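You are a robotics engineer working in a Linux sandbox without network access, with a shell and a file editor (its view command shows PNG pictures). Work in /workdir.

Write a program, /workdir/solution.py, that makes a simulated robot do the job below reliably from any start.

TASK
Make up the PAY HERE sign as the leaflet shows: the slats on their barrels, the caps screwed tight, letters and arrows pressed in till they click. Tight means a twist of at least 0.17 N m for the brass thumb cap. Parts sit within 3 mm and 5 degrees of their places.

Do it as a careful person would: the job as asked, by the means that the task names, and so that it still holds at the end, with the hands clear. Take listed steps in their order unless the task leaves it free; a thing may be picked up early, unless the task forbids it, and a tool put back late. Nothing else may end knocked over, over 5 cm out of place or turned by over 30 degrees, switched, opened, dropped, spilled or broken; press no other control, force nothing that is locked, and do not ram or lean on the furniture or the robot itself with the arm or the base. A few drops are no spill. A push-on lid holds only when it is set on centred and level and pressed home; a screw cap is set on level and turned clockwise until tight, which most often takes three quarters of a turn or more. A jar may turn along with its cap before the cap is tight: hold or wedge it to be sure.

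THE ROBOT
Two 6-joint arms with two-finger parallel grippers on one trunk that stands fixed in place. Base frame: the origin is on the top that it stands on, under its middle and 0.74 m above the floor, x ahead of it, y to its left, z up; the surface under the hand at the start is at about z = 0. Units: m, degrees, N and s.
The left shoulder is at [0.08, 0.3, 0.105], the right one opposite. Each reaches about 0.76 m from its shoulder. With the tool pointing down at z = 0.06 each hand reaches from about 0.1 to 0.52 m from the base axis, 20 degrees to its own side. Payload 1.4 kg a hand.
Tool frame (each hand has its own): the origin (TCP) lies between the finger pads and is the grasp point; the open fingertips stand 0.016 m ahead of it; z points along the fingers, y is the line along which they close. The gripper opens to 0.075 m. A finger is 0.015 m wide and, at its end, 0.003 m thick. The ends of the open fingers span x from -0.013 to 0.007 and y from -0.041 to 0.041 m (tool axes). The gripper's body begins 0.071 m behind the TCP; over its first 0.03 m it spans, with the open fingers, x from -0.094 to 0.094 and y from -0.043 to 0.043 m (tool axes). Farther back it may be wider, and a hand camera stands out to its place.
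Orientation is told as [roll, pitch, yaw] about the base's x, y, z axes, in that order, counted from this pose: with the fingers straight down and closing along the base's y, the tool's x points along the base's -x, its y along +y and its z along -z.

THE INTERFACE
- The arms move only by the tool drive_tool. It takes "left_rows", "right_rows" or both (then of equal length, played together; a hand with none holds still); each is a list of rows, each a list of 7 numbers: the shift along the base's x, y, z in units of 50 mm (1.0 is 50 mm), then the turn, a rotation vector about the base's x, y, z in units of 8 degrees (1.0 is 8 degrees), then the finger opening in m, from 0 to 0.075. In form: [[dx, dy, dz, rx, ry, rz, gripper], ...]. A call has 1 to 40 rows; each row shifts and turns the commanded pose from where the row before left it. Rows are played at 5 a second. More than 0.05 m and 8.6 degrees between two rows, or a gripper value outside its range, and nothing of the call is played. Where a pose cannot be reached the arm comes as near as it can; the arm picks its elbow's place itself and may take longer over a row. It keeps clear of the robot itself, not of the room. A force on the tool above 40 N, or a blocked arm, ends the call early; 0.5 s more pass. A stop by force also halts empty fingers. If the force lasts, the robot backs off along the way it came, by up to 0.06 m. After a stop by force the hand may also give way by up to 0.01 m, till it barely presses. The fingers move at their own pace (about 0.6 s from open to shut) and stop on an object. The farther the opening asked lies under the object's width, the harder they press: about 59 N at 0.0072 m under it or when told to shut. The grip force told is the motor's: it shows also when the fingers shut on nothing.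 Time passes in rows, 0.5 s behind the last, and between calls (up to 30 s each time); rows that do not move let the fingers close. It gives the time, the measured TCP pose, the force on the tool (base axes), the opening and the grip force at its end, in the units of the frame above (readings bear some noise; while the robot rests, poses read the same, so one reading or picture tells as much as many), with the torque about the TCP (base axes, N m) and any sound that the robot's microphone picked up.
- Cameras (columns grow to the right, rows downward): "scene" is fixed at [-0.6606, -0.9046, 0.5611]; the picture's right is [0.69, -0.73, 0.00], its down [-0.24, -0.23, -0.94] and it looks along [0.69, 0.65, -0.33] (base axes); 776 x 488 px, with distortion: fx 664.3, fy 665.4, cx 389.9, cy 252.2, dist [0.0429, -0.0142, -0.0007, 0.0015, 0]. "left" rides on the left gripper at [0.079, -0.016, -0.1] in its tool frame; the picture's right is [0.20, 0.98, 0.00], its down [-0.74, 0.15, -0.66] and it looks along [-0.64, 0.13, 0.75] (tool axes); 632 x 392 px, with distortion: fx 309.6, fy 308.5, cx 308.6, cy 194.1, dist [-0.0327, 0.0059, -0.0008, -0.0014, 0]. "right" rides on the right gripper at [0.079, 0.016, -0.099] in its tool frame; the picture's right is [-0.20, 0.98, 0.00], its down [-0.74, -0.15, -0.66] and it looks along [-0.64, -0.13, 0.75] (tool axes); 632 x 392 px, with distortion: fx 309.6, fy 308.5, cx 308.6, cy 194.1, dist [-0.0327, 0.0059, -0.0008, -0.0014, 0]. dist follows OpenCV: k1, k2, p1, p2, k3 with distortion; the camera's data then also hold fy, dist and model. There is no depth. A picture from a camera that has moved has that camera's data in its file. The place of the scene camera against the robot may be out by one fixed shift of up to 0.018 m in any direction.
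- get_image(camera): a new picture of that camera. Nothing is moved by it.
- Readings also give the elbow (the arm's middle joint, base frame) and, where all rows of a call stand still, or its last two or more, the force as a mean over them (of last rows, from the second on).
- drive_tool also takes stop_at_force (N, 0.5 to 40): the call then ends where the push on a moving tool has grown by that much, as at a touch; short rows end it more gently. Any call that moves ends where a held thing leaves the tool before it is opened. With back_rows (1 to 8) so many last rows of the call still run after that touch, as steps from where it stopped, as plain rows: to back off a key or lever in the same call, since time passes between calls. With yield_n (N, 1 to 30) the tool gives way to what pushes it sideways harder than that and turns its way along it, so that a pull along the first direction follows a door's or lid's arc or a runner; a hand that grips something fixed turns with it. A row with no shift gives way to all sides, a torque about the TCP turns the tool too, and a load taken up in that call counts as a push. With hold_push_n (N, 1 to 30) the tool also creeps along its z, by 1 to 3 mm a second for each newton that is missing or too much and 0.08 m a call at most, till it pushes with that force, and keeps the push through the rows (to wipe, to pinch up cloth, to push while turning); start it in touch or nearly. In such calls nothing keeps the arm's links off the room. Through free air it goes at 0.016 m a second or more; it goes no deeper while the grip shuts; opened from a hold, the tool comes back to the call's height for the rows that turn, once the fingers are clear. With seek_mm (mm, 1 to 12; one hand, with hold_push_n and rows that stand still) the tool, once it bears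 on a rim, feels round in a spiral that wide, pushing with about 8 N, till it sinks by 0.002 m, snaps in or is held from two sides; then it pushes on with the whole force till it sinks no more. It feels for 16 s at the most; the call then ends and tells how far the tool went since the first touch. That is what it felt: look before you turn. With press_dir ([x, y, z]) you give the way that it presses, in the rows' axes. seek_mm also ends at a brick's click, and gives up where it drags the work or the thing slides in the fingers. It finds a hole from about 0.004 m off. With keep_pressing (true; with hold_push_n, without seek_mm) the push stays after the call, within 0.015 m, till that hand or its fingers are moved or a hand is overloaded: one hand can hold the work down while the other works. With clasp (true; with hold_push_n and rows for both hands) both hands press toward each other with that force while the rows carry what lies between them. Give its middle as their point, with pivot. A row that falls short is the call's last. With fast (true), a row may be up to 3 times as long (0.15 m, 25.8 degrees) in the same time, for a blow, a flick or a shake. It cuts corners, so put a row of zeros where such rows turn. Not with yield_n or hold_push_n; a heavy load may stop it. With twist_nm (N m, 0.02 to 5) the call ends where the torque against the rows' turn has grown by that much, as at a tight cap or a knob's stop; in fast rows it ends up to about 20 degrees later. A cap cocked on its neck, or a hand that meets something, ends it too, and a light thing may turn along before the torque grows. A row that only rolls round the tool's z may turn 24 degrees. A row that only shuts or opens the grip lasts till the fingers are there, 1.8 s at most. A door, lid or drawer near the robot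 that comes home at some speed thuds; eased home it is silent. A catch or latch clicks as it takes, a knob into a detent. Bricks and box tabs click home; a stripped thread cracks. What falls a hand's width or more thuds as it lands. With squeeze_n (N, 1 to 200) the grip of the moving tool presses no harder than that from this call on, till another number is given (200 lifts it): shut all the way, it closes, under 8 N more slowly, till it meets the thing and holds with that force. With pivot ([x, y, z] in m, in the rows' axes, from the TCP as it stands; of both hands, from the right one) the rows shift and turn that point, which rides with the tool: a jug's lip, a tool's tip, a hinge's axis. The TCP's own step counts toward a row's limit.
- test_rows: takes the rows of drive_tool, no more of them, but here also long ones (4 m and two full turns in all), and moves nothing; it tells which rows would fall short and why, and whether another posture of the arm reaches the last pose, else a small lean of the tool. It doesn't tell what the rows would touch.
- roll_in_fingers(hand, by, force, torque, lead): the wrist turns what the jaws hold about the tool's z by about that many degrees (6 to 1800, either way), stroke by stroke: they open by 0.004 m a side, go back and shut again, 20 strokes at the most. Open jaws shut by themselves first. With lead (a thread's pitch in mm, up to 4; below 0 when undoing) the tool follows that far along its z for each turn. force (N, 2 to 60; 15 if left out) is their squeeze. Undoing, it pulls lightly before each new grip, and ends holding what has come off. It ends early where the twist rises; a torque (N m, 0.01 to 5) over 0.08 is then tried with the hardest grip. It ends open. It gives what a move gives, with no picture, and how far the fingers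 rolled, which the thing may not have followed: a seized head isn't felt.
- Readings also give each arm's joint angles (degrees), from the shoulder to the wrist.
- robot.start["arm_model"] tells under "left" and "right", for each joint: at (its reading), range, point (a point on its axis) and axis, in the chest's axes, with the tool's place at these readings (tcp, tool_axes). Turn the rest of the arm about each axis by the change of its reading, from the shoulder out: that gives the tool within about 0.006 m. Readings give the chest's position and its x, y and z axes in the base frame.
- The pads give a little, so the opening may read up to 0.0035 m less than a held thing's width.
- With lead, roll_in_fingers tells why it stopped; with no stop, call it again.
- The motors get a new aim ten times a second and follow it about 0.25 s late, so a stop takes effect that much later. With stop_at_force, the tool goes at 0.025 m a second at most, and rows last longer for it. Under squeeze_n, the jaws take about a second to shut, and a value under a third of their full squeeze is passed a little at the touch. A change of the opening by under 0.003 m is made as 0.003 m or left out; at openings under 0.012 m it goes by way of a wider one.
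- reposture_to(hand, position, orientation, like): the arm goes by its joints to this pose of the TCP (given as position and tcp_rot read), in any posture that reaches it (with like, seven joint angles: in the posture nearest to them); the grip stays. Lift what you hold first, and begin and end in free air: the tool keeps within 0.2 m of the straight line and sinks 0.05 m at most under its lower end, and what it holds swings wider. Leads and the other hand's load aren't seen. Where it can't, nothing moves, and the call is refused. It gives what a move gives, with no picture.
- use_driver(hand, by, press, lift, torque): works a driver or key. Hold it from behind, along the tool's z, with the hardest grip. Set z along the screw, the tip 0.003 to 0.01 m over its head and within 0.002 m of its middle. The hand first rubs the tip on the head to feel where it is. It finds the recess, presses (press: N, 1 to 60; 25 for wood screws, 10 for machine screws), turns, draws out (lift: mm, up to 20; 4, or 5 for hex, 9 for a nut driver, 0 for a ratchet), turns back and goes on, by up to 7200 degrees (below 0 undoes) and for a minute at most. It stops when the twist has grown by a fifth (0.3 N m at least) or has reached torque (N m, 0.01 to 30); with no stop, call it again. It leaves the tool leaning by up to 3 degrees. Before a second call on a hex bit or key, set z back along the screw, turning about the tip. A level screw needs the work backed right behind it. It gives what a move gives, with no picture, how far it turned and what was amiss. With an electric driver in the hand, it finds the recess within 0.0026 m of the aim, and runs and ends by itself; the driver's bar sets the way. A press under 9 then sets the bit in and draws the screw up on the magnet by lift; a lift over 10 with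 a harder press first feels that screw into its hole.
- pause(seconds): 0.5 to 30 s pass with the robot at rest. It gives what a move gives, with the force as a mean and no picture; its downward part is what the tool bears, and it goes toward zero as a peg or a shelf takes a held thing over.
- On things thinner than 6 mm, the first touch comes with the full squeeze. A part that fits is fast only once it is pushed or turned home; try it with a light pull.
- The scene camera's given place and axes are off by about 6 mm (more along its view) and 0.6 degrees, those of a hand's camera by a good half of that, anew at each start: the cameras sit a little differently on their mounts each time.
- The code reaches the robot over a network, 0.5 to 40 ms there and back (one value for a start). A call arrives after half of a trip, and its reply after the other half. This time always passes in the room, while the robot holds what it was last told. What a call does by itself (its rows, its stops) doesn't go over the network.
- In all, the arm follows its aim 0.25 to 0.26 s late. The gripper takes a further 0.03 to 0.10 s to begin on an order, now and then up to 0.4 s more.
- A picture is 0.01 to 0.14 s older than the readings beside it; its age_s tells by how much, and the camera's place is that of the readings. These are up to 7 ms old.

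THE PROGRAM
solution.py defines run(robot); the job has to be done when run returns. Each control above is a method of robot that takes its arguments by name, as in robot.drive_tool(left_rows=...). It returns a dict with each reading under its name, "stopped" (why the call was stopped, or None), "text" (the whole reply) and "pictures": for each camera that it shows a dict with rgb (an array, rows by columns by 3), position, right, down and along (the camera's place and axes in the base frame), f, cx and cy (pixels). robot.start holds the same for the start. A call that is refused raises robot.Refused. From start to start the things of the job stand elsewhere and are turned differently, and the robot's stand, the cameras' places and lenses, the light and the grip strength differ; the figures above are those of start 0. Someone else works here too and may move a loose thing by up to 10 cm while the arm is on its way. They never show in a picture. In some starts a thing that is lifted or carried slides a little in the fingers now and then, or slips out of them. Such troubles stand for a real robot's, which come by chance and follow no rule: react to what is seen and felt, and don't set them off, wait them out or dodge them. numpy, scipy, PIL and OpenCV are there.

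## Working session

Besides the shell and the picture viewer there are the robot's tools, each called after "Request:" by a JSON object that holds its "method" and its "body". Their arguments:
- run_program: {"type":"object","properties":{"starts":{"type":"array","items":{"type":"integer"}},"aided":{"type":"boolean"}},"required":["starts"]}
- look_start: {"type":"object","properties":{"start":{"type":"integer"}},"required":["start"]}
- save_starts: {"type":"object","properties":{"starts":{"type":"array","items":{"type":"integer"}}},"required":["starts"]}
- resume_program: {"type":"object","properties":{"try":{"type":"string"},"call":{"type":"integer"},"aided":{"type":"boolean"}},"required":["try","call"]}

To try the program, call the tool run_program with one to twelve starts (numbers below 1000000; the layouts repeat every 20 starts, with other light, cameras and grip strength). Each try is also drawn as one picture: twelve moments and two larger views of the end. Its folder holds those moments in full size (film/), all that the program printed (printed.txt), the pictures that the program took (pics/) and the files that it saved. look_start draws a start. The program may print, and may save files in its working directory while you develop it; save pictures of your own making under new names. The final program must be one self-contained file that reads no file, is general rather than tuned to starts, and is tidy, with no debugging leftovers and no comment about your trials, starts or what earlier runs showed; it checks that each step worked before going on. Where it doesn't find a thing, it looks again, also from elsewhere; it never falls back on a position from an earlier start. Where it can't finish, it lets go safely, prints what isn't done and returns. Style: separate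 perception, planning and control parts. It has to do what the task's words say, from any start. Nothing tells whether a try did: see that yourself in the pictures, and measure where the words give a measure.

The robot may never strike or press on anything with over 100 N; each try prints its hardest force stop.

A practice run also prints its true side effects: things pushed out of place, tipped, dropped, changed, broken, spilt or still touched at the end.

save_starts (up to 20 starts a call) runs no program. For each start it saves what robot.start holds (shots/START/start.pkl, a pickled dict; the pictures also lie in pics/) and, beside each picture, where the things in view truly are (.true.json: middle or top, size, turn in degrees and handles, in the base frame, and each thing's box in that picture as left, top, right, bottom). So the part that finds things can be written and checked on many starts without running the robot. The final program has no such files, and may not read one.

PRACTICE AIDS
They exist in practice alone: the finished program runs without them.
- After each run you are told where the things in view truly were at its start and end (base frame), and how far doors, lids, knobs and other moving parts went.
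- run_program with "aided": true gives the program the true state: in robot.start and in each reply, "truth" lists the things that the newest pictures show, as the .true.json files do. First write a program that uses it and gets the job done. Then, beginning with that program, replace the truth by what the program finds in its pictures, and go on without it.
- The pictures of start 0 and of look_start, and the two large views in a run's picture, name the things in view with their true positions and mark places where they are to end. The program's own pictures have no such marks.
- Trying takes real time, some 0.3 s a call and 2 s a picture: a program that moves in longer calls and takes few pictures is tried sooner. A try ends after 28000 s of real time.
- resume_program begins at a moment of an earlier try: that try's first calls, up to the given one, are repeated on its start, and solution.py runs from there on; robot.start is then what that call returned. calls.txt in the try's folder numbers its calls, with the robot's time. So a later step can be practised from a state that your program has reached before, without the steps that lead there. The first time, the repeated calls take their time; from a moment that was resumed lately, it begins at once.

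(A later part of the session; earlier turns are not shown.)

```bash
cd /workdir && cat src/55_world.py
```

```text
# =====================================================================
# Perception: the state of the bench
# =====================================================================

@dataclass(eq=False)
class Slot:
    """A part's place in the finished sign, given in the axes of the plate or of a slat."""
    kind: str
    carrier: str
    offset: np.ndarray
    done: bool = False


@dataclass(eq=False)
class Part:
    kind: str
    pose: np.ndarray
    quality: float = 1.0

    @property
    def body(self):
        return apply(self.pose, corners(self.kind))


def sign_steps():
    """The places of the sign, step by step in the leaflet's order."""
    return [[Slot("barrel", "plate", flat(*stud, BARREL_HEIGHT)) for stud in STUDS],
            [Slot(slat, "plate", flat(0, ROW_Y[slat], SLAT_TOP)) for slat in SLATS],
            [Slot("cap", "plate", flat(*stud, SLAT_TOP + CAP_HEIGHT)) for stud in STUDS],
            *([Slot(kind, slat, flat(letter_x(slat, i), 0, LETTER_BODY)) for i, kind in enumerate(ROWS[slat])]
              for slat in SLATS)]


SPOTS = Grid(np.array([-0.09, -0.81]), (28, 55), 0.03).points(0.01).reshape(-1, 3)
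SPOTS = SPOTS[np.min([norm(SPOTS - base) for base in BASE.values()], axis=0) < 0.64]


def clearness(view, camera, cover):
    """How well each spot of the bench would show, from 0 to 1, if this view's camera had that pose."""
    inside = apply(inv(camera), SPOTS)
    free = (view.sample(cover, view.project(inside), cv2.INTER_NEAREST, HIDDEN) < HIDDEN) & (inside[:, 2] > 0.02)
    return free * (camera[2, 3] > 0.55 * norm(inside)) * np.clip((0.55 - norm(inside)) / 0.2, 0, 1)


class World:
    def __init__(self):
        self.estimator = Estimator()
        self.steps = sign_steps()
        self.slots = sum(self.steps, [])
        self.loose = []                     # small parts that lie about
        self.astray = set(LANDMARKS)        # landmarks that are in the fingers or have to be looked for
        self.seen, self.lost = set(), set()  # landmarks that the last picture showed, or should have shown
        self.doubt = np.ones(len(SPOTS))    # for each spot, how likely it hides something
        self.fixed = np.zeros(FINE.shape, np.float32)
        self.white, self.last_view = {}, {}

    # ----- what is where

    def place_of(self, slot):
        return self.estimator.poses[slot.carrier] @ slot.offset

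    def landmarks(self):
        """The landmarks whose places are known; the plate counts even while it has to be looked at again."""
        return [name for name in self.estimator.poses if name == "plate" or name not in self.astray]

    def sign(self):
        """The landmarks that are one piece with the plate."""
        return ["plate"] + [slot.kind for slot in self.slots if slot.done and slot.kind in SLATS]

    def studs(self):
        return [apply(self.estimator.poses["plate"],
                      np.vstack([at_height(circle(STUD_RADIUS, 8, stud), z) for z in (0, STUD_LENGTH)]))
                for stud in STUDS if "plate" in self.estimator.poses]

    def fitted(self):
        """The small parts that are fast in their slots."""
        return [Part(slot.kind, self.place_of(slot)) for slot in self.slots if slot.done and slot.kind not in SLATS]

    def bodies(self, without=None):
        """Clouds of points round everything that belongs to the job."""
        things = [Part(name, self.estimator.poses[name]) for name in self.landmarks() if not without or name != without.kind]
        return [part.body for part in things + self.loose + self.fitted() if part is not without] + self.studs()

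    def heights(self, without=None):
        heights = self.fixed.copy()
        for body in self.bodies(without):
            area = FINE.hull(body)
            heights[area] = np.maximum(heights[area], body[:, 2].max())
        return heights

    def stock(self):
        """The parts that are known to lie about."""
        return self.loose + [Part(name, self.estimator.poses[name]) for name in self.landmarks() if name not in self.sign()]

    def missing(self):
        """The kinds of which too few have been found."""
        wanted = Counter(slot.kind for slot in self.slots if not slot.done)
        return set(wanted - Counter(part.kind for part in self.stock())) | (self.astray & {"plate"})

    def floor(self, x, y, without=None):
        """The height of the top at this place, and whether it has holes for pegs."""
        floor = float(FINE.value(self.fixed, (x, y)))
        floor = floor if floor < PEGBOARD_HEIGHT + 0.001 else 0.0
        holed = floor > PEGBOARD_HEIGHT - 0.001
        for name in set(self.landmarks()) - {without}:
            T = self.estimator.poses[name]
            if np.all(np.abs(apply(inv(T), (x, y, 0))[:2]) < footprint(name).max(axis=0)) and T[2, 3] > floor:
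                floor, holed = T[2, 3], name in SLATS
        return floor, holed

    def rests(self, kind, x, y, yaw):
        """The poses in which a part may lie at this place."""
        floor, holed = self.floor(x, y, kind)
        poses = [resting(kind, x, y, yaw, floor)]
        if kind in LEAN:
            poses.append(flat(x, y, floor + HEIGHT[kind], yaw))
        if holed and kind in LETTERS:
            poses.append(flat(x, y, floor + LETTER_BODY, yaw))
        return [moved(T, (x - T[0, 3], y - T[1, 3], 0)) for T in poses]

    def heights_in(self, slot, T):
        """How high a part with the pose T stands over its seat, at each of its holes or pegs."""
        points = [(-STUD_X, 0), (STUD_X, 0)] if slot.kind in SLATS else PEGS.get(slot.kind, [(0, 0)])
        return apply(inv(self.place_of(slot)) @ T, at_height(points, 0))[:, 2]

    def sits_in(self, slot, T):
        """Whether a part with the pose T has gone onto the studs or into the holes of this slot."""
        T_in_slot = inv(self.place_of(slot)) @ T
        order = {"H": 2, "barrel": 360, "cap": 360}.get(slot.kind, 1)
        return (norm(T_in_slot[:2, 3]) < 0.0035 and abs(wrap(yaw_of(T_in_slot) * order)) < order * 5 * DEG
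                and np.all(np.abs(self.heights_in(slot, T)) < LEAD_IN[slot.kind] - 0.0015))

    def slot_under(self, part):
        """The open slot that this part has gone into, if any."""
        return next((slot for slot in self.slots if slot.kind == part.kind and not slot.done
                     and slot.carrier in self.sign() and self.sits_in(slot, part.pose)), None)

    # ----- changes

    def remove(self, part):
        if part.kind in LANDMARKS:
            self.astray.add(part.kind)
        elif part in self.loose:
            self.loose.remove(part)

    def add(self, part):
        if part.kind in SLATS:
            self.estimator.put(part.kind, part.pose, spread(2, 2, 0.6, 1))
            self.astray.discard(part.kind)
        else:
            self.loose.append(part)

    def fill(self, slot, part):
        slot.done = True
        if part in self.loose:
            self.loose.remove(part)

    def mislay(self, part, where):
        """Notes that a thing has to be looked for, most likely near this point."""
        self.remove(part)
        self.doubt += 0.1 + 6 * np.exp(-0.5 * (norm(SPOTS[:, :2] - where[:2]) / 0.08) ** 2)

    # ----- plate and slats

    def set_out(self, views):
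        """Learns the arms' errors and the whole bench from the first pictures."""
        estimator = self.estimator
        for hand in HANDS:
            self.white[hand] = table_colour([view for view in views if view.hand == hand])
        for view in views:
            view.white, self.last_view[view.hand] = self.white[view.hand], view
            estimator.admit(view)
            self.check_mount(view)
            for slat in SLATS:
                self.find_slat(view, slat, on_table=True)
        self.find_plate(views)
        for view in views:
            estimator.admit(view)
            self.track(view, set(self.landmarks()) & {"plate"})
        self.fixed = fixed_heights(views, [Part(name, estimator.poses[name]).body for name in self.landmarks()])
        for view in views:
            self.spot_parts(view)

    def check_mount(self, view):
        X, covariance = self.estimator.expect(view, None)
        fit = fit_edges(view, functools.partial(finger_edges, opening=view.opening), X, covariance,
                        np.full(view.rgb.shape[:2], -1, np.float32), (10, 6, 3, 2, 1.5))
        if fit and fit.found > 0.88:
            self.estimator.observe(view, None, replace(fit, weight=fit.weight / 3, misfit=fit.misfit / 3))

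    def find_slat(self, view, slat, on_table=False):
        fit = find_slat(view, slat, SLAT_SIZE[2] + np.arange(1 if on_table else 3) * 0.025)
        if fit is None:
            return False
        if slat in self.astray or self.estimator.surprise(view, slat, fit) > 80:
            T = view.camera @ fit.X
            if on_table or T[2, 3] < SLAT_SIZE[2] + 0.004 and tilt_of(T) < 2 * DEG:
                self.estimator.put(slat, flat(*T[:2, 3], SLAT_SIZE[2], yaw_of(T)), spread(50, 0.1, 0.03, 10))
            else:
                self.estimator.put(slat, T, spread(50, 20, 10, 10))
            self.astray.discard(slat)
        self.estimator.observe(view, slat, fit)
        return True

    def find_plate(self, views):
        """Finds the plate anew: by a slat on it in the last picture, or while it is bare by its colour in all."""
        mounted = [slot for slot in self.slots if slot.kind in self.sign()]
        guess = None if mounted else plate_guess(views)
        for slot in mounted:
            if fit := find_slat(views[-1], slot.kind, [PLATE_SIZE[2] + SLAT_TOP]):
                guess = views[-1].camera @ fit.X @ inv(slot.offset)
        if guess is None:
            return
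        self.estimator.put("plate", flat(*guess[:2, 3], PLATE_SIZE[2], yaw_of(guess)), spread(0, 0.1, 0.03, 0))
        for slot in mounted:
            self.estimator.put(slot.kind, self.place_of(slot), spread(0.7, 0.3, 0.1, 0.3))
        self.estimator.loosen(self.sign(), spread(5, 0, 0, 1.5))
        self.astray.discard("plate")

    def edges_of(self, name, eye):
        """The edges of a landmark, with those of the letters on it."""
        letters = [model_edges(slot.kind, apply(inv(slot.offset), eye)).placed(slot.offset)[::3]
                   for slot in self.slots if slot.done and slot.carrier == name and slot.kind in LETTERS]
        return Edges.join([model_edges(name, eye)] + letters)

    def track(self, view, names, held=()):
        """Fits the landmarks where they are expected."""
        self.seen, self.lost = set(), set()
        for name in sorted(names, key=lambda name: name == "plate"):
            cover = view.cover(self.bodies(without=Part(name, None)) + list(held), grow=4)
            edges_from = functools.partial(self.edges_of, name)
            X, covariance = self.estimator.expect(view, name)
            sure = np.sqrt(np.trace(covariance[:3, :3])) < 0.003
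            fit = fit_edges(view, edges_from, X, covariance, cover, (4, 3, 2, 1.5) if sure else (8, 6, 4, 3, 2, 1.5))
            if fit is None or fit.count / max(fit.found, 0.01) < 25 and fit.shown < 0.2:
                continue
            if fit.found < 0.7:
                wide = fit_edges(view, edges_from, X, covariance + np.diag(spread(6, 0, 0, 1.7) ** 2), cover,
                                 (14, 10, 7, 4, 3, 2, 1.5))
                fit = wide if wide and wide.found > max(0.7, fit.found + 0.15) else fit
            surprise = self.estimator.surprise(view, name, fit)
            log('  track', name, (round(fit.found, 2), round(fit.shown, 2), fit.count), 'sur', round(surprise))  #D
            log_fit(view, name, fit.X)  #D
            if fit.found < (0.5 if name == "plate" and surprise < 30 else 0.7):
                self.lost.add(name)
                continue
            if surprise > 50:
                self.estimator.loosen(self.sign() if name in self.sign() else [name], spread(10, 0.5, 0.2, 3))
            self.estimator.observe(view, name, fit)
            self.seen.add(name)
        if self.seen & set(self.sign()):
            self.astray.discard("plate")

    def take_in(self, view, held=()):
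        """Takes up a new picture; held are clouds of points in the tool's axes."""
        view.white, self.last_view[view.hand] = self.white[view.hand], view
        self.estimator.admit(view)
        self.track(view, self.landmarks(), [apply(view.tool, points) for points in held])

    # ----- small parts

    def capped(self, view, slot):
        """Whether there is a cap on this slot's stud; None if the picture does not tell."""
        if not self.seen & set(self.sign()):
            return None
        return shows_brass(view, raised(self.place_of(slot), LEAD_IN["cap"] - CAP_HEIGHT), view.cover(grow=5))

    def find_again(self, view, part):
        """Measures a part anew; if it is gone, notes what else the picture shows."""
        if part.kind in SLATS:
            found = part.kind in self.seen or self.find_slat(view, part.kind)
            T = self.estimator.poses[part.kind]
        elif part.kind == "cap" and (slot := self.slot_under(part)):
            found = self.capped(view, slot) is not False
            T = raised(self.place_of(slot), self.heights_in(slot, part.pose)[0])
        else:
            T, fit = measure(view, part.kind, part.pose, view.cover(self.bodies(without=part)), 0.005)
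            found = fit is not None and fit.found > 0.6
            log('    measured', part.kind, fit and (round(fit.found, 2), round(fit.shown, 2), round(fit.strain)), mm(difference(part.pose, T)))  #D
            fit and log_fit(view, part.kind, fit.X)  #D
        if not found:
            self.mislay(part, part.pose[:3, 3])
            self.spot_parts(view)
            return False
        stayed = gap(T, part.pose) < 0.012
        part.pose = T @ pose(rz(yaw_of(part.pose) - yaw_of(T))) if part.kind in BRASS else T
        return stayed

    def guesses(self, view, point, kinds):
        """The kinds and poses of the parts that may show as the patch at this point."""
        pixel = view.pixels(point)
        if kinds == BRASS:
            for kind in kinds:
                x, y, _ = view.ground(pixel, self.floor(*point[:2])[0] + 0.6 * HEIGHT[kind])[0]
                yield kind, self.rests(kind, x, y, 0.0)[0]
            return
        z = self.rests("E", *point[:2], 0)[-1][2, 3]
        for kind, x, y, yaw in letter_guesses(view, view.ground(pixel, z)[0], kinds, z):
            for T in self.rests(kind, x, y, yaw):
                yield kind, pose(T[:3, :3], view.ground(view.pixels(np.array([x, y, z])), T[2, 3])[0])

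    def identify(self, view, point, kinds, cover):
        """The part that explains the patch at this point best, be it low on the bench or up on a slat of the sign."""
        high = view.ground(view.pixels(point), PLATE_SIZE[2] + SLAT_TOP + 0.012)[0]
        points = [point] + [high] * bool(self.floor(*high[:2])[0] > SLAT_TOP)
        best = Part(None, None, 0.0)
        for kind, guess in itertools.chain(*(self.guesses(view, point, kinds) for point in points)):
            T, fit = measure(view, kind, guess, cover, 0.006 if kind in BRASS else 0.003)
            if quality(fit) > best.quality:
                best = Part(kind, T, quality(fit))
        return best

    def spot_caps(self, view):
        """Adds the caps that have come to sit on the studs of the sign, and returns all that do."""
        slots = [slot for slot in self.slots if slot.kind == "cap" and not slot.done and set(SLATS) < set(self.sign())]
        for slot in slots:
            if slot not in map(self.slot_under, self.loose) and self.capped(view, slot):
                self.add(Part("cap", raised(self.place_of(slot), THREAD_LENGTH)))
        return [part for part in self.loose if slots and self.slot_under(part) in slots]

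    def spot_parts(self, view):
        """Adds the loose parts that this picture shows."""
        self.doubt *= 1 - 0.85 * clearness(view, view.camera, view.cover(grow=15))
        cover, placed = view.cover(self.studs()), self.fitted() + self.spot_caps(view)
        for point, kinds in part_seeds(view, view.cover([part.body for part in placed]) < 0):
            known = [part for part in self.loose if norm(part.pose[:2, 3] - point[:2]) < 0.022 and part.kind in kinds]
            if FINE.value(self.fixed, point) > 0.03 or any(part.quality > 0.96 for part in known):
                continue
            part = self.identify(view, point, kinds, cover)
            if part.quality < 0.66 or any(norm((other.pose - part.pose)[:3, 3]) < 0.02 for other in placed):
                continue
            rivals = [other for other in self.loose if gap(other.pose, part.pose) < 0.018 and other not in placed]
            if all(part.quality > other.quality for other in rivals):
                self.loose = [other for other in self.loose if other not in rivals] + [part]
```

```bash
cd /workdir && cat src/70_arms.py src/80_skills.py
```

```text
# =====================================================================
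# Control: moving an arm
# =====================================================================

ROW_SHIFT, ROW_TURN = 0.05, 8 * DEG


class Setback(Exception):
    """A step did not work; the bench has to be looked at again."""


class Arm:
    """One arm. Poses given to it and told by it are true ones, as the estimator has them."""

    def __init__(self, robot, hand, estimator):
        self.robot, self.hand, self.estimator = robot, hand, estimator
        self.lag, self.q = 0.0, None
        self.note(robot.start)
        self.origin = self.read   # what the tool would read if nothing held it back
        self.asked_opening = min(self.opening, MAX_OPENING)
        self.clicked = False

    def note(self, reply):
        roll, pitch, yaw = np.array(reply[f"{self.hand}_tcp_rot"]) * DEG
        self.read = pose(rz(yaw) @ ry(pitch) @ rx(roll) @ DOWN, reply[f"{self.hand}_position"])
        self.opening = reply[f"{self.hand}_width"]
        self.force = np.array(reply[f"{self.hand}_ft_force"])
        self.moment = np.array(reply[f"{self.hand}_moment"])
        self.follow(inverse(self.hand, self.read))
        return reply

    def follow(self, q):
        """Keeps track of the side of its play that the base joint is on."""
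        if self.q is not None:
            self.lag = float(np.clip(self.lag + (q[0] - self.q[0]) / USUAL_PLAY, -1, 1))
        self.q = q

    @property
    def pose(self):
        return self.estimator.tool(self.hand, self.q, self.lag)

    def picture(self):
        view = View(self.hand, self.robot.get_image(camera=self.hand)["pictures"][self.hand], self.opening, self.lag)
        self.q = view.q
        return view

    def drive(self, path, opening=None, hold=0, pushing=False, **options):
        """Plays a list of poses, given as they will read, and tells why it was stopped, if it was.

        The soft arm rests a little off its command. In free air the next move makes up for that; when it is
        pushing against something, it does not."""
        if opening is not None:
            self.asked_opening = float(np.clip(opening, 0, MAX_OPENING))
        rows, last = [], self.origin
        for T in path:
            shift, rotation = T[:3, 3] - last[:3, 3], turn_vector(T[:3, :3] @ last[:3, :3].T)
            count = int(max(norm(shift) / ROW_SHIFT, norm(rotation) / ROW_TURN) * 1.02) + 1
            rows += [[*map(float, np.r_[shift / ROW_SHIFT, rotation / ROW_TURN] / count), self.asked_opening]] * count
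            last = T
        rows += [[0, 0, 0, 0, 0, 0, self.asked_opening]] * hold
        for first in range(0, len(rows), 40):
            reply = self.note(self.robot.drive_tool(**{f"{self.hand}_rows": rows[first:first + 40]}, **options))
            self.clicked |= "snap" in reply.get("heard", "")
            stopped = reply["stopped"] or ("out of reach" if "out of reach" in reply["text"] else None)
            log('    SAID', said(reply)) if said(reply) else None  #D
            if stopped:
                break
        self.origin = last if pushing and not stopped else self.read
        if stopped and "left the tool" in stopped:
            raise Setback("the part slipped out of the fingers")
        return stopped

    def swing(self, *goals, opening=None, pace=0.04):
        """Goes through joint readings, each leg a straight line in the joints' space."""
        path, start = [], self.q
        for goal in goals:
            probes = [forward(self.hand, q) for q in np.linspace(start, goal, 9)]
            steps = np.array([difference(a, b) for a, b in zip(probes, probes[1:])])
            count = int(8 * max(norm(steps[:, :3]).max() / pace, norm(steps[:, 3:]).max() / ROW_TURN * 1.05)) + 1
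            path += [forward(self.hand, q) for q in np.linspace(start, goal, count + 1)[1:]]
            start = goal
        return self.drive(path, opening, hold=1)

    def reading_for(self, T):
        """The pose that the tool will read when it truly has the pose T, as far as the joints allow."""
        q = self.estimator.joints(self.hand, T, self.lag)
        if not np.all(np.isfinite(q)):
            return self.read
        lag = np.clip(self.lag + (q[0] - self.q[0]) / (2 * USUAL_PLAY), -1, 1)
        q = self.estimator.joints(self.hand, T, lag)
        return forward(self.hand, np.clip(q, *self.estimator.limits(self.hand)))

    def go(self, *goals, pace=0.015, opening=None, hold=1, **options):
        """Goes through these poses in straight lines, by at most pace a row."""
        path, start = [], self.pose @ inv(self.read) @ self.origin
        for goal in goals:
            way = difference(start, goal)
            count = int(max(norm(way[:3]) / pace, norm(way[3:]) / (7 * DEG))) + 1
            path += [self.reading_for(blend(start, goal, k / count)) for k in range(1, count + 1)]
            start = goal
        return self.drive(path, opening, hold, **options)

    def settle(self, T, within=0.0008, tries=3):
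        """Makes up for what the last move fell short of the pose T, unless something holds the tool back."""
        for _ in range(tries):
            before = self.pose
            miss = difference(before, T)
            if norm(miss[:3]) < within and norm(miss[3:]) < 1.0 * DEG or self.go(T):
                break
            if norm(miss[:3]) > 0.003 and norm((self.pose - before)[:3, 3]) < 0.25 * norm(miss[:3]):
                self.origin = moved(self.read, 2 * (T - self.pose)[:3, 3])
                raise Setback("something is in the way")

    def press(self, force, rows):
        """Creeps straight down till the tool pushes with this force."""
        self.drive([], hold=rows, hold_push_n=force, press_dir=[0, 0, -1])

    def grip(self, opening):
        self.drive([], opening, hold=1, pushing=self.origin is not self.read)


# =====================================================================
# Control: looking, travelling, taking and setting down
# =====================================================================

@dataclass(eq=False)
class Hold:
    """A part in the fingers, and the slot that it is meant for."""
    arm: Arm
    part: Part
    slot: Slot
    grasp: Grasp
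    inside: np.ndarray   # the part in the tool's axes
    anchor: np.ndarray   # the same, as it was when it last came to rest between the pads
    threaded: bool = False

    @property
    def pose(self):
        return self.arm.pose @ self.inside

    @property
    def gripped(self):
        return self.arm.opening > min(0.6 * self.grasp.width, 0.015)

    def tool_for(self, T):
        return T @ inv(self.inside)


class Handler:
    """Moves one arm at a time, with the other one parked."""

    def __init__(self, robot):
        self.world = World()
        self.planner = Planner(self.world)
        self.arms = {hand: Arm(robot, hand, self.world.estimator) for hand in HANDS}
        self.arm, self.hold = self.arms["left"], None
        self.attempt = None   # the tool pose that is being tried

    # ----- travelling

    def use(self, hand):
        if hand != self.arm.hand:
            self.park()
            self.arm = self.arms[hand]
        return self.arm

    def park(self):
        if norm(self.arm.q - mirrored(self.arm.hand, PARKED)) > 5 * DEG:
            self.travel(mirrored(self.arm.hand, PARKED))

    def travel(self, goal, opening=None):
        """Goes through free air to a pose or to joint readings."""
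        arm, hold = self.arm, self.hold
        q = goal if goal.ndim == 1 else inverse(arm.hand, arm.reading_for(goal))
        load = apply(hold.inside, skin(hold.part.kind)) if hold else ()
        way = self.planner.route(arm.hand, arm.q, q, max(arm.opening, opening or 0), load)
        if arm.swing(*way, opening=opening) and np.abs(arm.q - q).max() > 6 * DEG:
            raise Setback("the way was blocked")

    def rise(self, height):
        """Draws the hand straight up at first, as far as the arm allows, and then clear."""
        arm = self.arm
        straight = [raised(arm.pose, z) for z in (0.005, 0.01, 0.015) if self.planner.slack(arm.hand, raised(arm.pose, z)) > 0]
        arm.go(*straight[-1:], self.planner.reachable_above(arm.hand, arm.pose, height, arm.opening), pace=0.008)

    # ----- looking

    def look(self):
        view = self.arm.picture()
        self.world.take_in(view, [apply(self.hold.inside, corners(self.hold.part.kind))] if self.hold else [])
        return view

    def survey(self):
        views = []
        for hand, arm in self.arms.items():
            arm.swing(mirrored(hand, PARKED), opening=0)
        for hand, arm in self.arms.items():
            for q in SURVEY:
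                arm.swing(mirrored(hand, q))
                views.append(arm.picture())
            arm.swing(mirrored(hand, PARKED))
        self.world.set_out(views)

    def search(self):
        """Looks from one place after another while something is missing and may yet be found."""
        world, views = self.world, []
        while world.missing() and (lookout := self.planner.next_lookout(self.arm.hand)):
            log('SEARCH', world.missing(), lookout[0], lookout[1] / DEG, 'doubt', world.doubt.sum())  #D
            self.use(lookout[0])
            self.travel(lookout[1], opening=0.01)
            views.append(self.look())
            for slat in world.astray & set(SLATS):
                world.find_slat(views[-1], slat)
            if "plate" in world.astray:
                world.find_plate(views)
            world.spot_parts(views[-1])

    def relocate(self, part):
        if not self.world.find_again(self.look(), part):
            raise Setback(f"the {part.kind} is not where it was")

    def feel(self):
        """Measures how the part sits in the fingers, and where the hand is."""
        hold = self.hold
        view = self.look()
        found = hold.gripped and in_fingers(view, hold.part.kind, hold.inside, hold.anchor, hold.grasp.square)
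        if not found:
            raise Setback(f"the {hold.part.kind} does not sit in the fingers as it should")
        log('  feel', hold.part.kind, mm(difference(PAD_MIDDLE, found[0] @ inv(hold.inside) @ PAD_MIDDLE)), 'SLID' if found[1] else '', 'w', self.arm.opening * 1000)  #D
        log_fit(view, hold.part.kind, inv(view.mount) @ found[0])  #D
        hold.inside, slid = found
        if slid:
            hold.anchor = hold.inside

    # ----- taking and setting down

    def pinch(self, part, slot, grasp):
        """Comes down round a part and shuts the fingers on it."""
        arm, self.attempt = self.arm, part.pose @ grasp.offset
        self.travel(self.planner.reachable_above(arm.hand, self.attempt, 0.05, grasp.opening), grasp.opening)
        self.relocate(part)
        arm.go(raised(part.pose @ grasp.offset, 0.019))
        self.relocate(part)
        goal = part.pose @ grasp.offset
        arm.settle(raised(goal, 0.016))
        arm.go(goal, pace=0.006)
        arm.settle(goal)
        log('  at grasp', mm(difference(goal, arm.pose)), 'F', arm.force)  #D
        if norm(difference(goal, arm.pose)[:3]) > 0.004:
            raise Setback(f"the fingers did not get round the {part.kind}")
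        miss = difference(arm.pose, goal)[:3]
        arm.grip(0)
        log('  gripped', arm.opening * 1000, 'of', grasp.width * 1000, mm(difference(goal, arm.pose)), 'F', arm.force)  #D
        if not -0.005 < arm.opening - grasp.width < (0.003 if grasp.square else 0.01):
            raise Setback(f"the {part.kind} is not in the fingers")
        inside = moved(inv(grasp.settled), miss * (1, 0, 1))
        self.world.remove(part)
        self.hold = Hold(arm, part, slot, grasp, inside, inside)

    def lift(self):
        self.arm.go(raised(self.arm.pose, LIFT), pace=0.008)
        self.feel()

    def release(self, T):
        """Lets go of the part, which should then have the pose T, and draws the hand back."""
        hold, self.hold = self.hold, None
        hold.part.pose, hold.part.quality = T, 0.9
        self.world.add(hold.part)
        self.arm.grip(hold.grasp.opening)
        self.rise(0.045 if hold.part.kind == "barrel" else 0.035)

    def set_down(self):
        """Puts the part where it can best be taken for its slot."""
        arm, hold, kind = self.arm, self.hold, self.hold.part.kind
        place = self.planner.resting_place(arm.hand, hold.part, replace(hold.grasp, offset=inv(hold.inside)), hold.slot)
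        log('  set down at', mm(place))  #D
        self.attempt = hold.tool_for(place)
        self.travel(hold.tool_for(raised(place, LIFT)))
        with contextlib.suppress(Setback):
            self.feel()
        if not hold.gripped:
            raise Setback(f"the {kind} slipped out of the fingers")
        arm.go(hold.tool_for(raised(place, 0.004)), pace=0.006)
        arm.settle(hold.tool_for(raised(place, 0.004)), 0.0015)
        arm.go(hold.tool_for(raised(place, -0.003)), pace=0.003, pushing=True)
        log('  down', mm(difference(place, hold.pose)), 'F', arm.force)  #D
        self.release(self.world.rests(kind, *hold.pose[:2, 3], yaw_of(hold.pose))[0])
        self.relocate(hold.part)

    def recover(self):
        """Gets the hand empty and into free air after a setback."""
        hold = self.hold
        if self.attempt is not None and (not hold or hold.gripped):
            self.planner.failures.append((self.arm.hand, self.attempt))
        self.attempt = None
        if hold and not hold.gripped:
            self.world.mislay(hold.part, hold.pose[:3, 3])
            self.hold = None
        elif hold and hold.threaded:
            return self.release(hold.part.pose)
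        if not self.hold:
            self.arm.grip(max(self.arm.asked_opening, self.arm.opening + 0.012))
        self.rise(0.045)
        if self.hold:
            self.set_down()
```

```bash
cd /workdir && cat src/85_fitting.py src/90_job.py
```

```text
# =====================================================================
# Control: fitting the parts
# =====================================================================

AIMS = np.vstack([(0, 0), (0, 0), circle(0.0015, 4), (0, 0), circle(0.0028, 6)])   # round the seat, try by try
TIGHT_TWIST = 0.17


class Fitter(Handler):
    def hover(self, aim, height):
        """Brings the part over its seat, by what the camera shows."""
        arm, hold, world = self.arm, self.hold, self.world
        for _ in range(3):
            self.feel()
            if world.lost & set(world.sign()) and not world.seen & set(world.sign()):
                world.mislay(Part("plate", None), world.estimator.poses["plate"][:3, 3])
                raise Setback("the plate is not where it was")
            seat = world.place_of(hold.slot) @ flat(*aim, 0)
            if min(self.planner.slack(arm.hand, hold.tool_for(T)) for T in (seat, raised(seat, height))) < -1 * DEG:
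                raise Setback(f"the {hold.part.kind} cannot be fitted with this grip")
            miss = difference(raised(seat, height), hold.pose)
            log('  hover', mm(miss))  #D
            if norm(miss[:2]) < 0.001 and abs(miss[2]) < 0.002 and norm(miss[3:]) < 1 * DEG:
                break
            arm.go(hold.tool_for(raised(seat, height)), pace=0.008)
            arm.settle(hold.tool_for(raised(seat, height)), 0.0007, 2)
        return seat

    def has_sunk(self):
        hold = self.hold
        if hold.part.kind in SLATS:   # a slat that rests on one stud swings in the fingers
            self.feel()
        log('  sunk?', mm(difference(raised(self.world.place_of(hold.slot), LEAD_IN[hold.part.kind]), hold.pose)), (self.world.heights_in(hold.slot, hold.pose) - LEAD_IN[hold.part.kind]) * 1000, 'F', self.arm.force)  #D
        depth = 0.002 if hold.part.kind == "cap" else 0.0032
        return self.world.heights_in(hold.slot, hold.pose).max() < LEAD_IN[hold.part.kind] - depth

    def rub(self, middle, radius):
        """Rubs the part round in a small circle, turning it a little to and fro."""
        angles = np.linspace(0, 2 * np.pi, 11)
        sway = (0.8 if self.hold.part.kind in SLATS else 2.5) * DEG
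        ring = [middle @ flat(radius * np.cos(a), radius * np.sin(a), 0, sway * np.sin(2.5 * a)) for a in angles]
        self.arm.go(*map(self.hold.tool_for, ring + [middle]), pushing=True)

    def engage(self):
        """Gets the part onto its studs, or its pegs into their holes."""
        arm, hold = self.arm, self.hold
        lead, wide = LEAD_IN[hold.part.kind], hold.part.kind in SLATS
        self.travel(hold.tool_for(raised(self.world.place_of(hold.slot), lead + 0.012)))
        for aim in AIMS:
            seat = self.hover(aim, lead + (0.005 if wide else 0.003))
            pushed = raised(seat, lead - (0.008 if wide else 0.006))
            arm.go(hold.tool_for(pushed), pace=0.003, hold=2, pushing=True)
            middle = moved(pushed, (seat - hold.pose)[:3, 3] * (1, 1, 0))
            for radius in (0.0025, 0.004, 0.0055):
                if self.has_sunk():
                    return
                self.rub(middle, radius)
            if self.has_sunk():
                return
            arm.go(hold.tool_for(raised(seat, lead + 0.006)), pace=0.004)
        raise Setback(f"the {hold.part.kind} does not go into its place")

    def lower(self):
        """Slides a barrel or a slat down its studs."""
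        hold = self.hold
        seat = self.world.place_of(hold.slot)
        self.arm.go(hold.tool_for(raised(seat, -0.004)), pace=0.004, hold=2, pushing=True)
        if hold.part.kind in SLATS or self.world.heights_in(hold.slot, hold.pose).max() > 0.002:
            self.arm.press(12, rows=8)
        log('  lowered', mm(difference(seat, hold.pose)), 'F', self.arm.force)  #D
        self.release(seat)
        self.relocate(hold.part)

    def press_home(self):
        """Presses a letter in till it clicks, or is found to be fast."""
        arm, hold = self.arm, self.hold
        for force in (18, 28):
            if not arm.clicked:
                arm.press(force, rows=14)
                log('  pressed', force, mm(difference(self.world.place_of(hold.slot), hold.pose)), 'F', arm.force, arm.clicked)  #D
        if not arm.clicked:
            arm.go(hold.tool_for(raised(self.world.place_of(hold.slot), 0.008)), pace=0.003, pushing=True)
            self.feel()
            log('  pulled', mm(difference(self.world.place_of(hold.slot), hold.pose)), 'F', arm.force)  #D
            if self.world.heights_in(hold.slot, hold.pose).max() > 0.0025:
                raise Setback(f"the {hold.part.kind} did not click in")
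        self.release(self.world.place_of(hold.slot))
        self.world.fill(hold.slot, hold.part)

    def turn_cap(self, start, end, height, **options):
        """Turns the hand about the cap's stud, from one angle to another."""
        hold = self.hold
        seat = raised(self.world.place_of(hold.slot), height)
        angles = np.linspace(start, end, int(abs(end - start) / (6.5 * DEG)) + 2)[1:]
        return self.arm.go(*(hold.tool_for(seat @ pose(rz(angle))) for angle in angles), **options)

    def cap_angle(self, least, most):
        middle = (least + most) / 2
        return middle + wrap(yaw_of(inv(self.world.place_of(self.hold.slot)) @ self.hold.pose) - middle)

    def tighten(self, angle, least, idle):
        """Turns on in small steps till the twist is well over what is asked; idle is what a loose cap reads."""
        twists = []
        while len(twists) < 8 and angle > least - 4 * DEG:
            self.turn_cap(angle, angle - 4 * DEG, -0.004, hold=2, pushing=True)
            angle -= 4 * DEG
            twists.append(self.arm.moment[2] - idle)
            log('    twist', angle / DEG, self.cap_angle(angle, angle) / DEG, self.arm.moment * 100, 'F', self.arm.force)  #D
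            if len(twists) > 1 and min(twists[-2:]) > TIGHT_TWIST + 0.1:
                return True
        return len(twists) == 8 and np.median(twists[-4:]) > TIGHT_TWIST + 0.04

    def regrip(self, start, end, height):
        """Lets go of the cap, turns the hand back and takes the cap again."""
        arm, hold = self.arm, self.hold
        arm.grip(hold.grasp.opening)
        hold.inside = hold.anchor = inv(hold.grasp.offset)
        self.turn_cap(start, end, height + 0.001)
        self.look()
        arm.settle(hold.tool_for(raised(self.world.place_of(hold.slot), height) @ pose(rz(end))), 0.001)
        arm.grip(0)
        if not hold.gripped:
            raise Setback("the cap is not in the fingers")

    def screw(self):
        """Screws a cap down stroke by stroke, and tightens it. Its height is kept by counting the turns."""
        arm, hold, world = self.arm, self.hold, self.world
        least, most = self.planner.stroke(arm.hand, world.place_of(hold.slot), hold.grasp)
        height, idle = world.heights_in(hold.slot, hold.part.pose)[0] if hold.threaded else THREAD_LENGTH, [0.0]
        log('  stroke', least / DEG, most / DEG)  #D
        for _ in range(int(2200 * DEG / (most - least)) + 3):
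            start = self.cap_angle(least, most)
            stopped = self.turn_cap(start, least, height - 0.0025, hold=2, pushing=True, twist_nm=0.2)
            angle = self.cap_angle(least, most)
            height = max(0.0, height - THREAD_PITCH * (start - angle) / (2 * np.pi))
            log('  turned', (start - angle) / DEG, 'height', height * 1000, mm(difference(world.place_of(hold.slot), hold.pose))[:5], 'M', arm.moment * 100, 'F', arm.force)  #D
            if not hold.threaded and world.heights_in(hold.slot, hold.pose)[0] > THREAD_LENGTH + 0.0015:
                self.turn_cap(angle, most, LEAD_IN["cap"], pushing=True)
                raise Setback("the cap did not take the thread")
            hold.threaded, hold.part.pose = True, raised(world.place_of(hold.slot), height)
            if not stopped:
                idle.append(arm.moment[2])
            elif height < THREAD_LENGTH / 2 and self.tighten(angle, least, max(0.0, np.median(idle))):
                self.release(world.place_of(hold.slot))
                return world.fill(hold.slot, hold.part)
            self.regrip(self.cap_angle(least, most), most, height)
        raise Setback("the cap does not get tight")

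    def mount(self, seat):
        """Fits the part in the fingers, so that it ends in the pose seat."""
        hold, world = self.hold, self.world
        begun = world.slot_under(hold.part) is hold.slot
        if begun and hold.part.kind in BRASS + ("H",):
            seat = seat @ pose(rz(yaw_of(inv(seat) @ hold.pose)))
        hold.slot.offset = hold.slot.offset @ pose(rz(yaw_of(inv(world.place_of(hold.slot)) @ seat)))
        hold.threaded = begun and hold.part.kind == "cap"
        self.attempt, self.arm.clicked = hold.tool_for(seat), False
        if not begun:
            self.lift()
            self.engage()
        world.estimator.loosen(world.sign(), spread(0.7, 0, 0, 0.2))
        {"cap": self.screw, **dict.fromkeys(LETTERS, self.press_home)}.get(hold.part.kind, self.lower)()


# =====================================================================
# The job
# =====================================================================

TRIPS_PER_STEP = 24


class SignMaker(Fitter):
    def note_seated(self, slots):
        """Barrels and slats need nothing more than to lie in their places."""
        world = self.world
        for slot, part in itertools.product(slots, world.stock()):
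            if (slot.kind == part.kind and slot.kind in SLATS + ("barrel",) and not slot.done
                    and world.sits_in(slot, part.pose) and world.heights_in(slot, part.pose).max() < 0.003):
                world.fill(slot, part)

    def carry_out(self, part, slot, carry):
        self.use(carry.hand)
        self.pinch(part, slot, carry.grasp)
        if carry.final:
            self.mount(carry.goal)
        else:
            with contextlib.suppress(Setback):
                self.lift()
            self.set_down()
        self.attempt = None

    def complete(self, slots):
        """Fills the slots of one step, and tells whether that worked."""
        troubled, looked_again = False, False
        for _ in range(TRIPS_PER_STEP):
            try:
                if troubled:
                    self.recover()
                    troubled = False
                self.search()
                if "plate" not in self.world.astray:
                    self.note_seated(slots)
                open_slots = [slot for slot in slots if not slot.done]
                if not open_slots:
                    return True
                plan = "plate" not in self.world.astray and self.planner.next_carry(open_slots)
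                if plan:
                    log('PLAN', plan[0].kind, mm(plan[0].pose)[:3], 'slot', self.world.slots.index(plan[1]), plan[2].hand, 'cost', plan[2].cost, 'final' if plan[2].final else 'STAGED', 'tilt', plan[2].grasp.tilt / DEG, 'w', plan[2].grasp.width * 1000, '' if plan[2].grasp.square else 'ROUGH')  #D
                    self.carry_out(*plan)
                elif looked_again:
                    break
                else:
                    self.world.doubt[:], looked_again = 1, True
            except Setback as setback:
                log('SETBACK', setback)  #D
                troubled = True
        return False

    def make_sign(self):
        self.survey()
        log('FOUND', [(p.kind, round(p.quality, 2)) for p in self.world.loose])  #D
        for slots in self.world.steps:
            checkpoint(self, str(self.world.steps.index(slots)))  #D
            if not self.complete(slots):
                break

    def withdraw(self):
        """Leaves both hands empty and clear of the work."""
        for action in [self.recover] * 2 * bool(self.hold) + [self.park]:
            with contextlib.suppress(Setback):
                action()


def run(robot):
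    robot = begin(robot)  #D
    maker = SignMaker(robot)
    maker.make_sign()
    maker.withdraw()
    undone = [slot.kind for slot in maker.world.slots if not slot.done]
    print("Not fitted: " + ", ".join(undone) if undone else "The sign is made up.")
    log('END', undone)  #D
```

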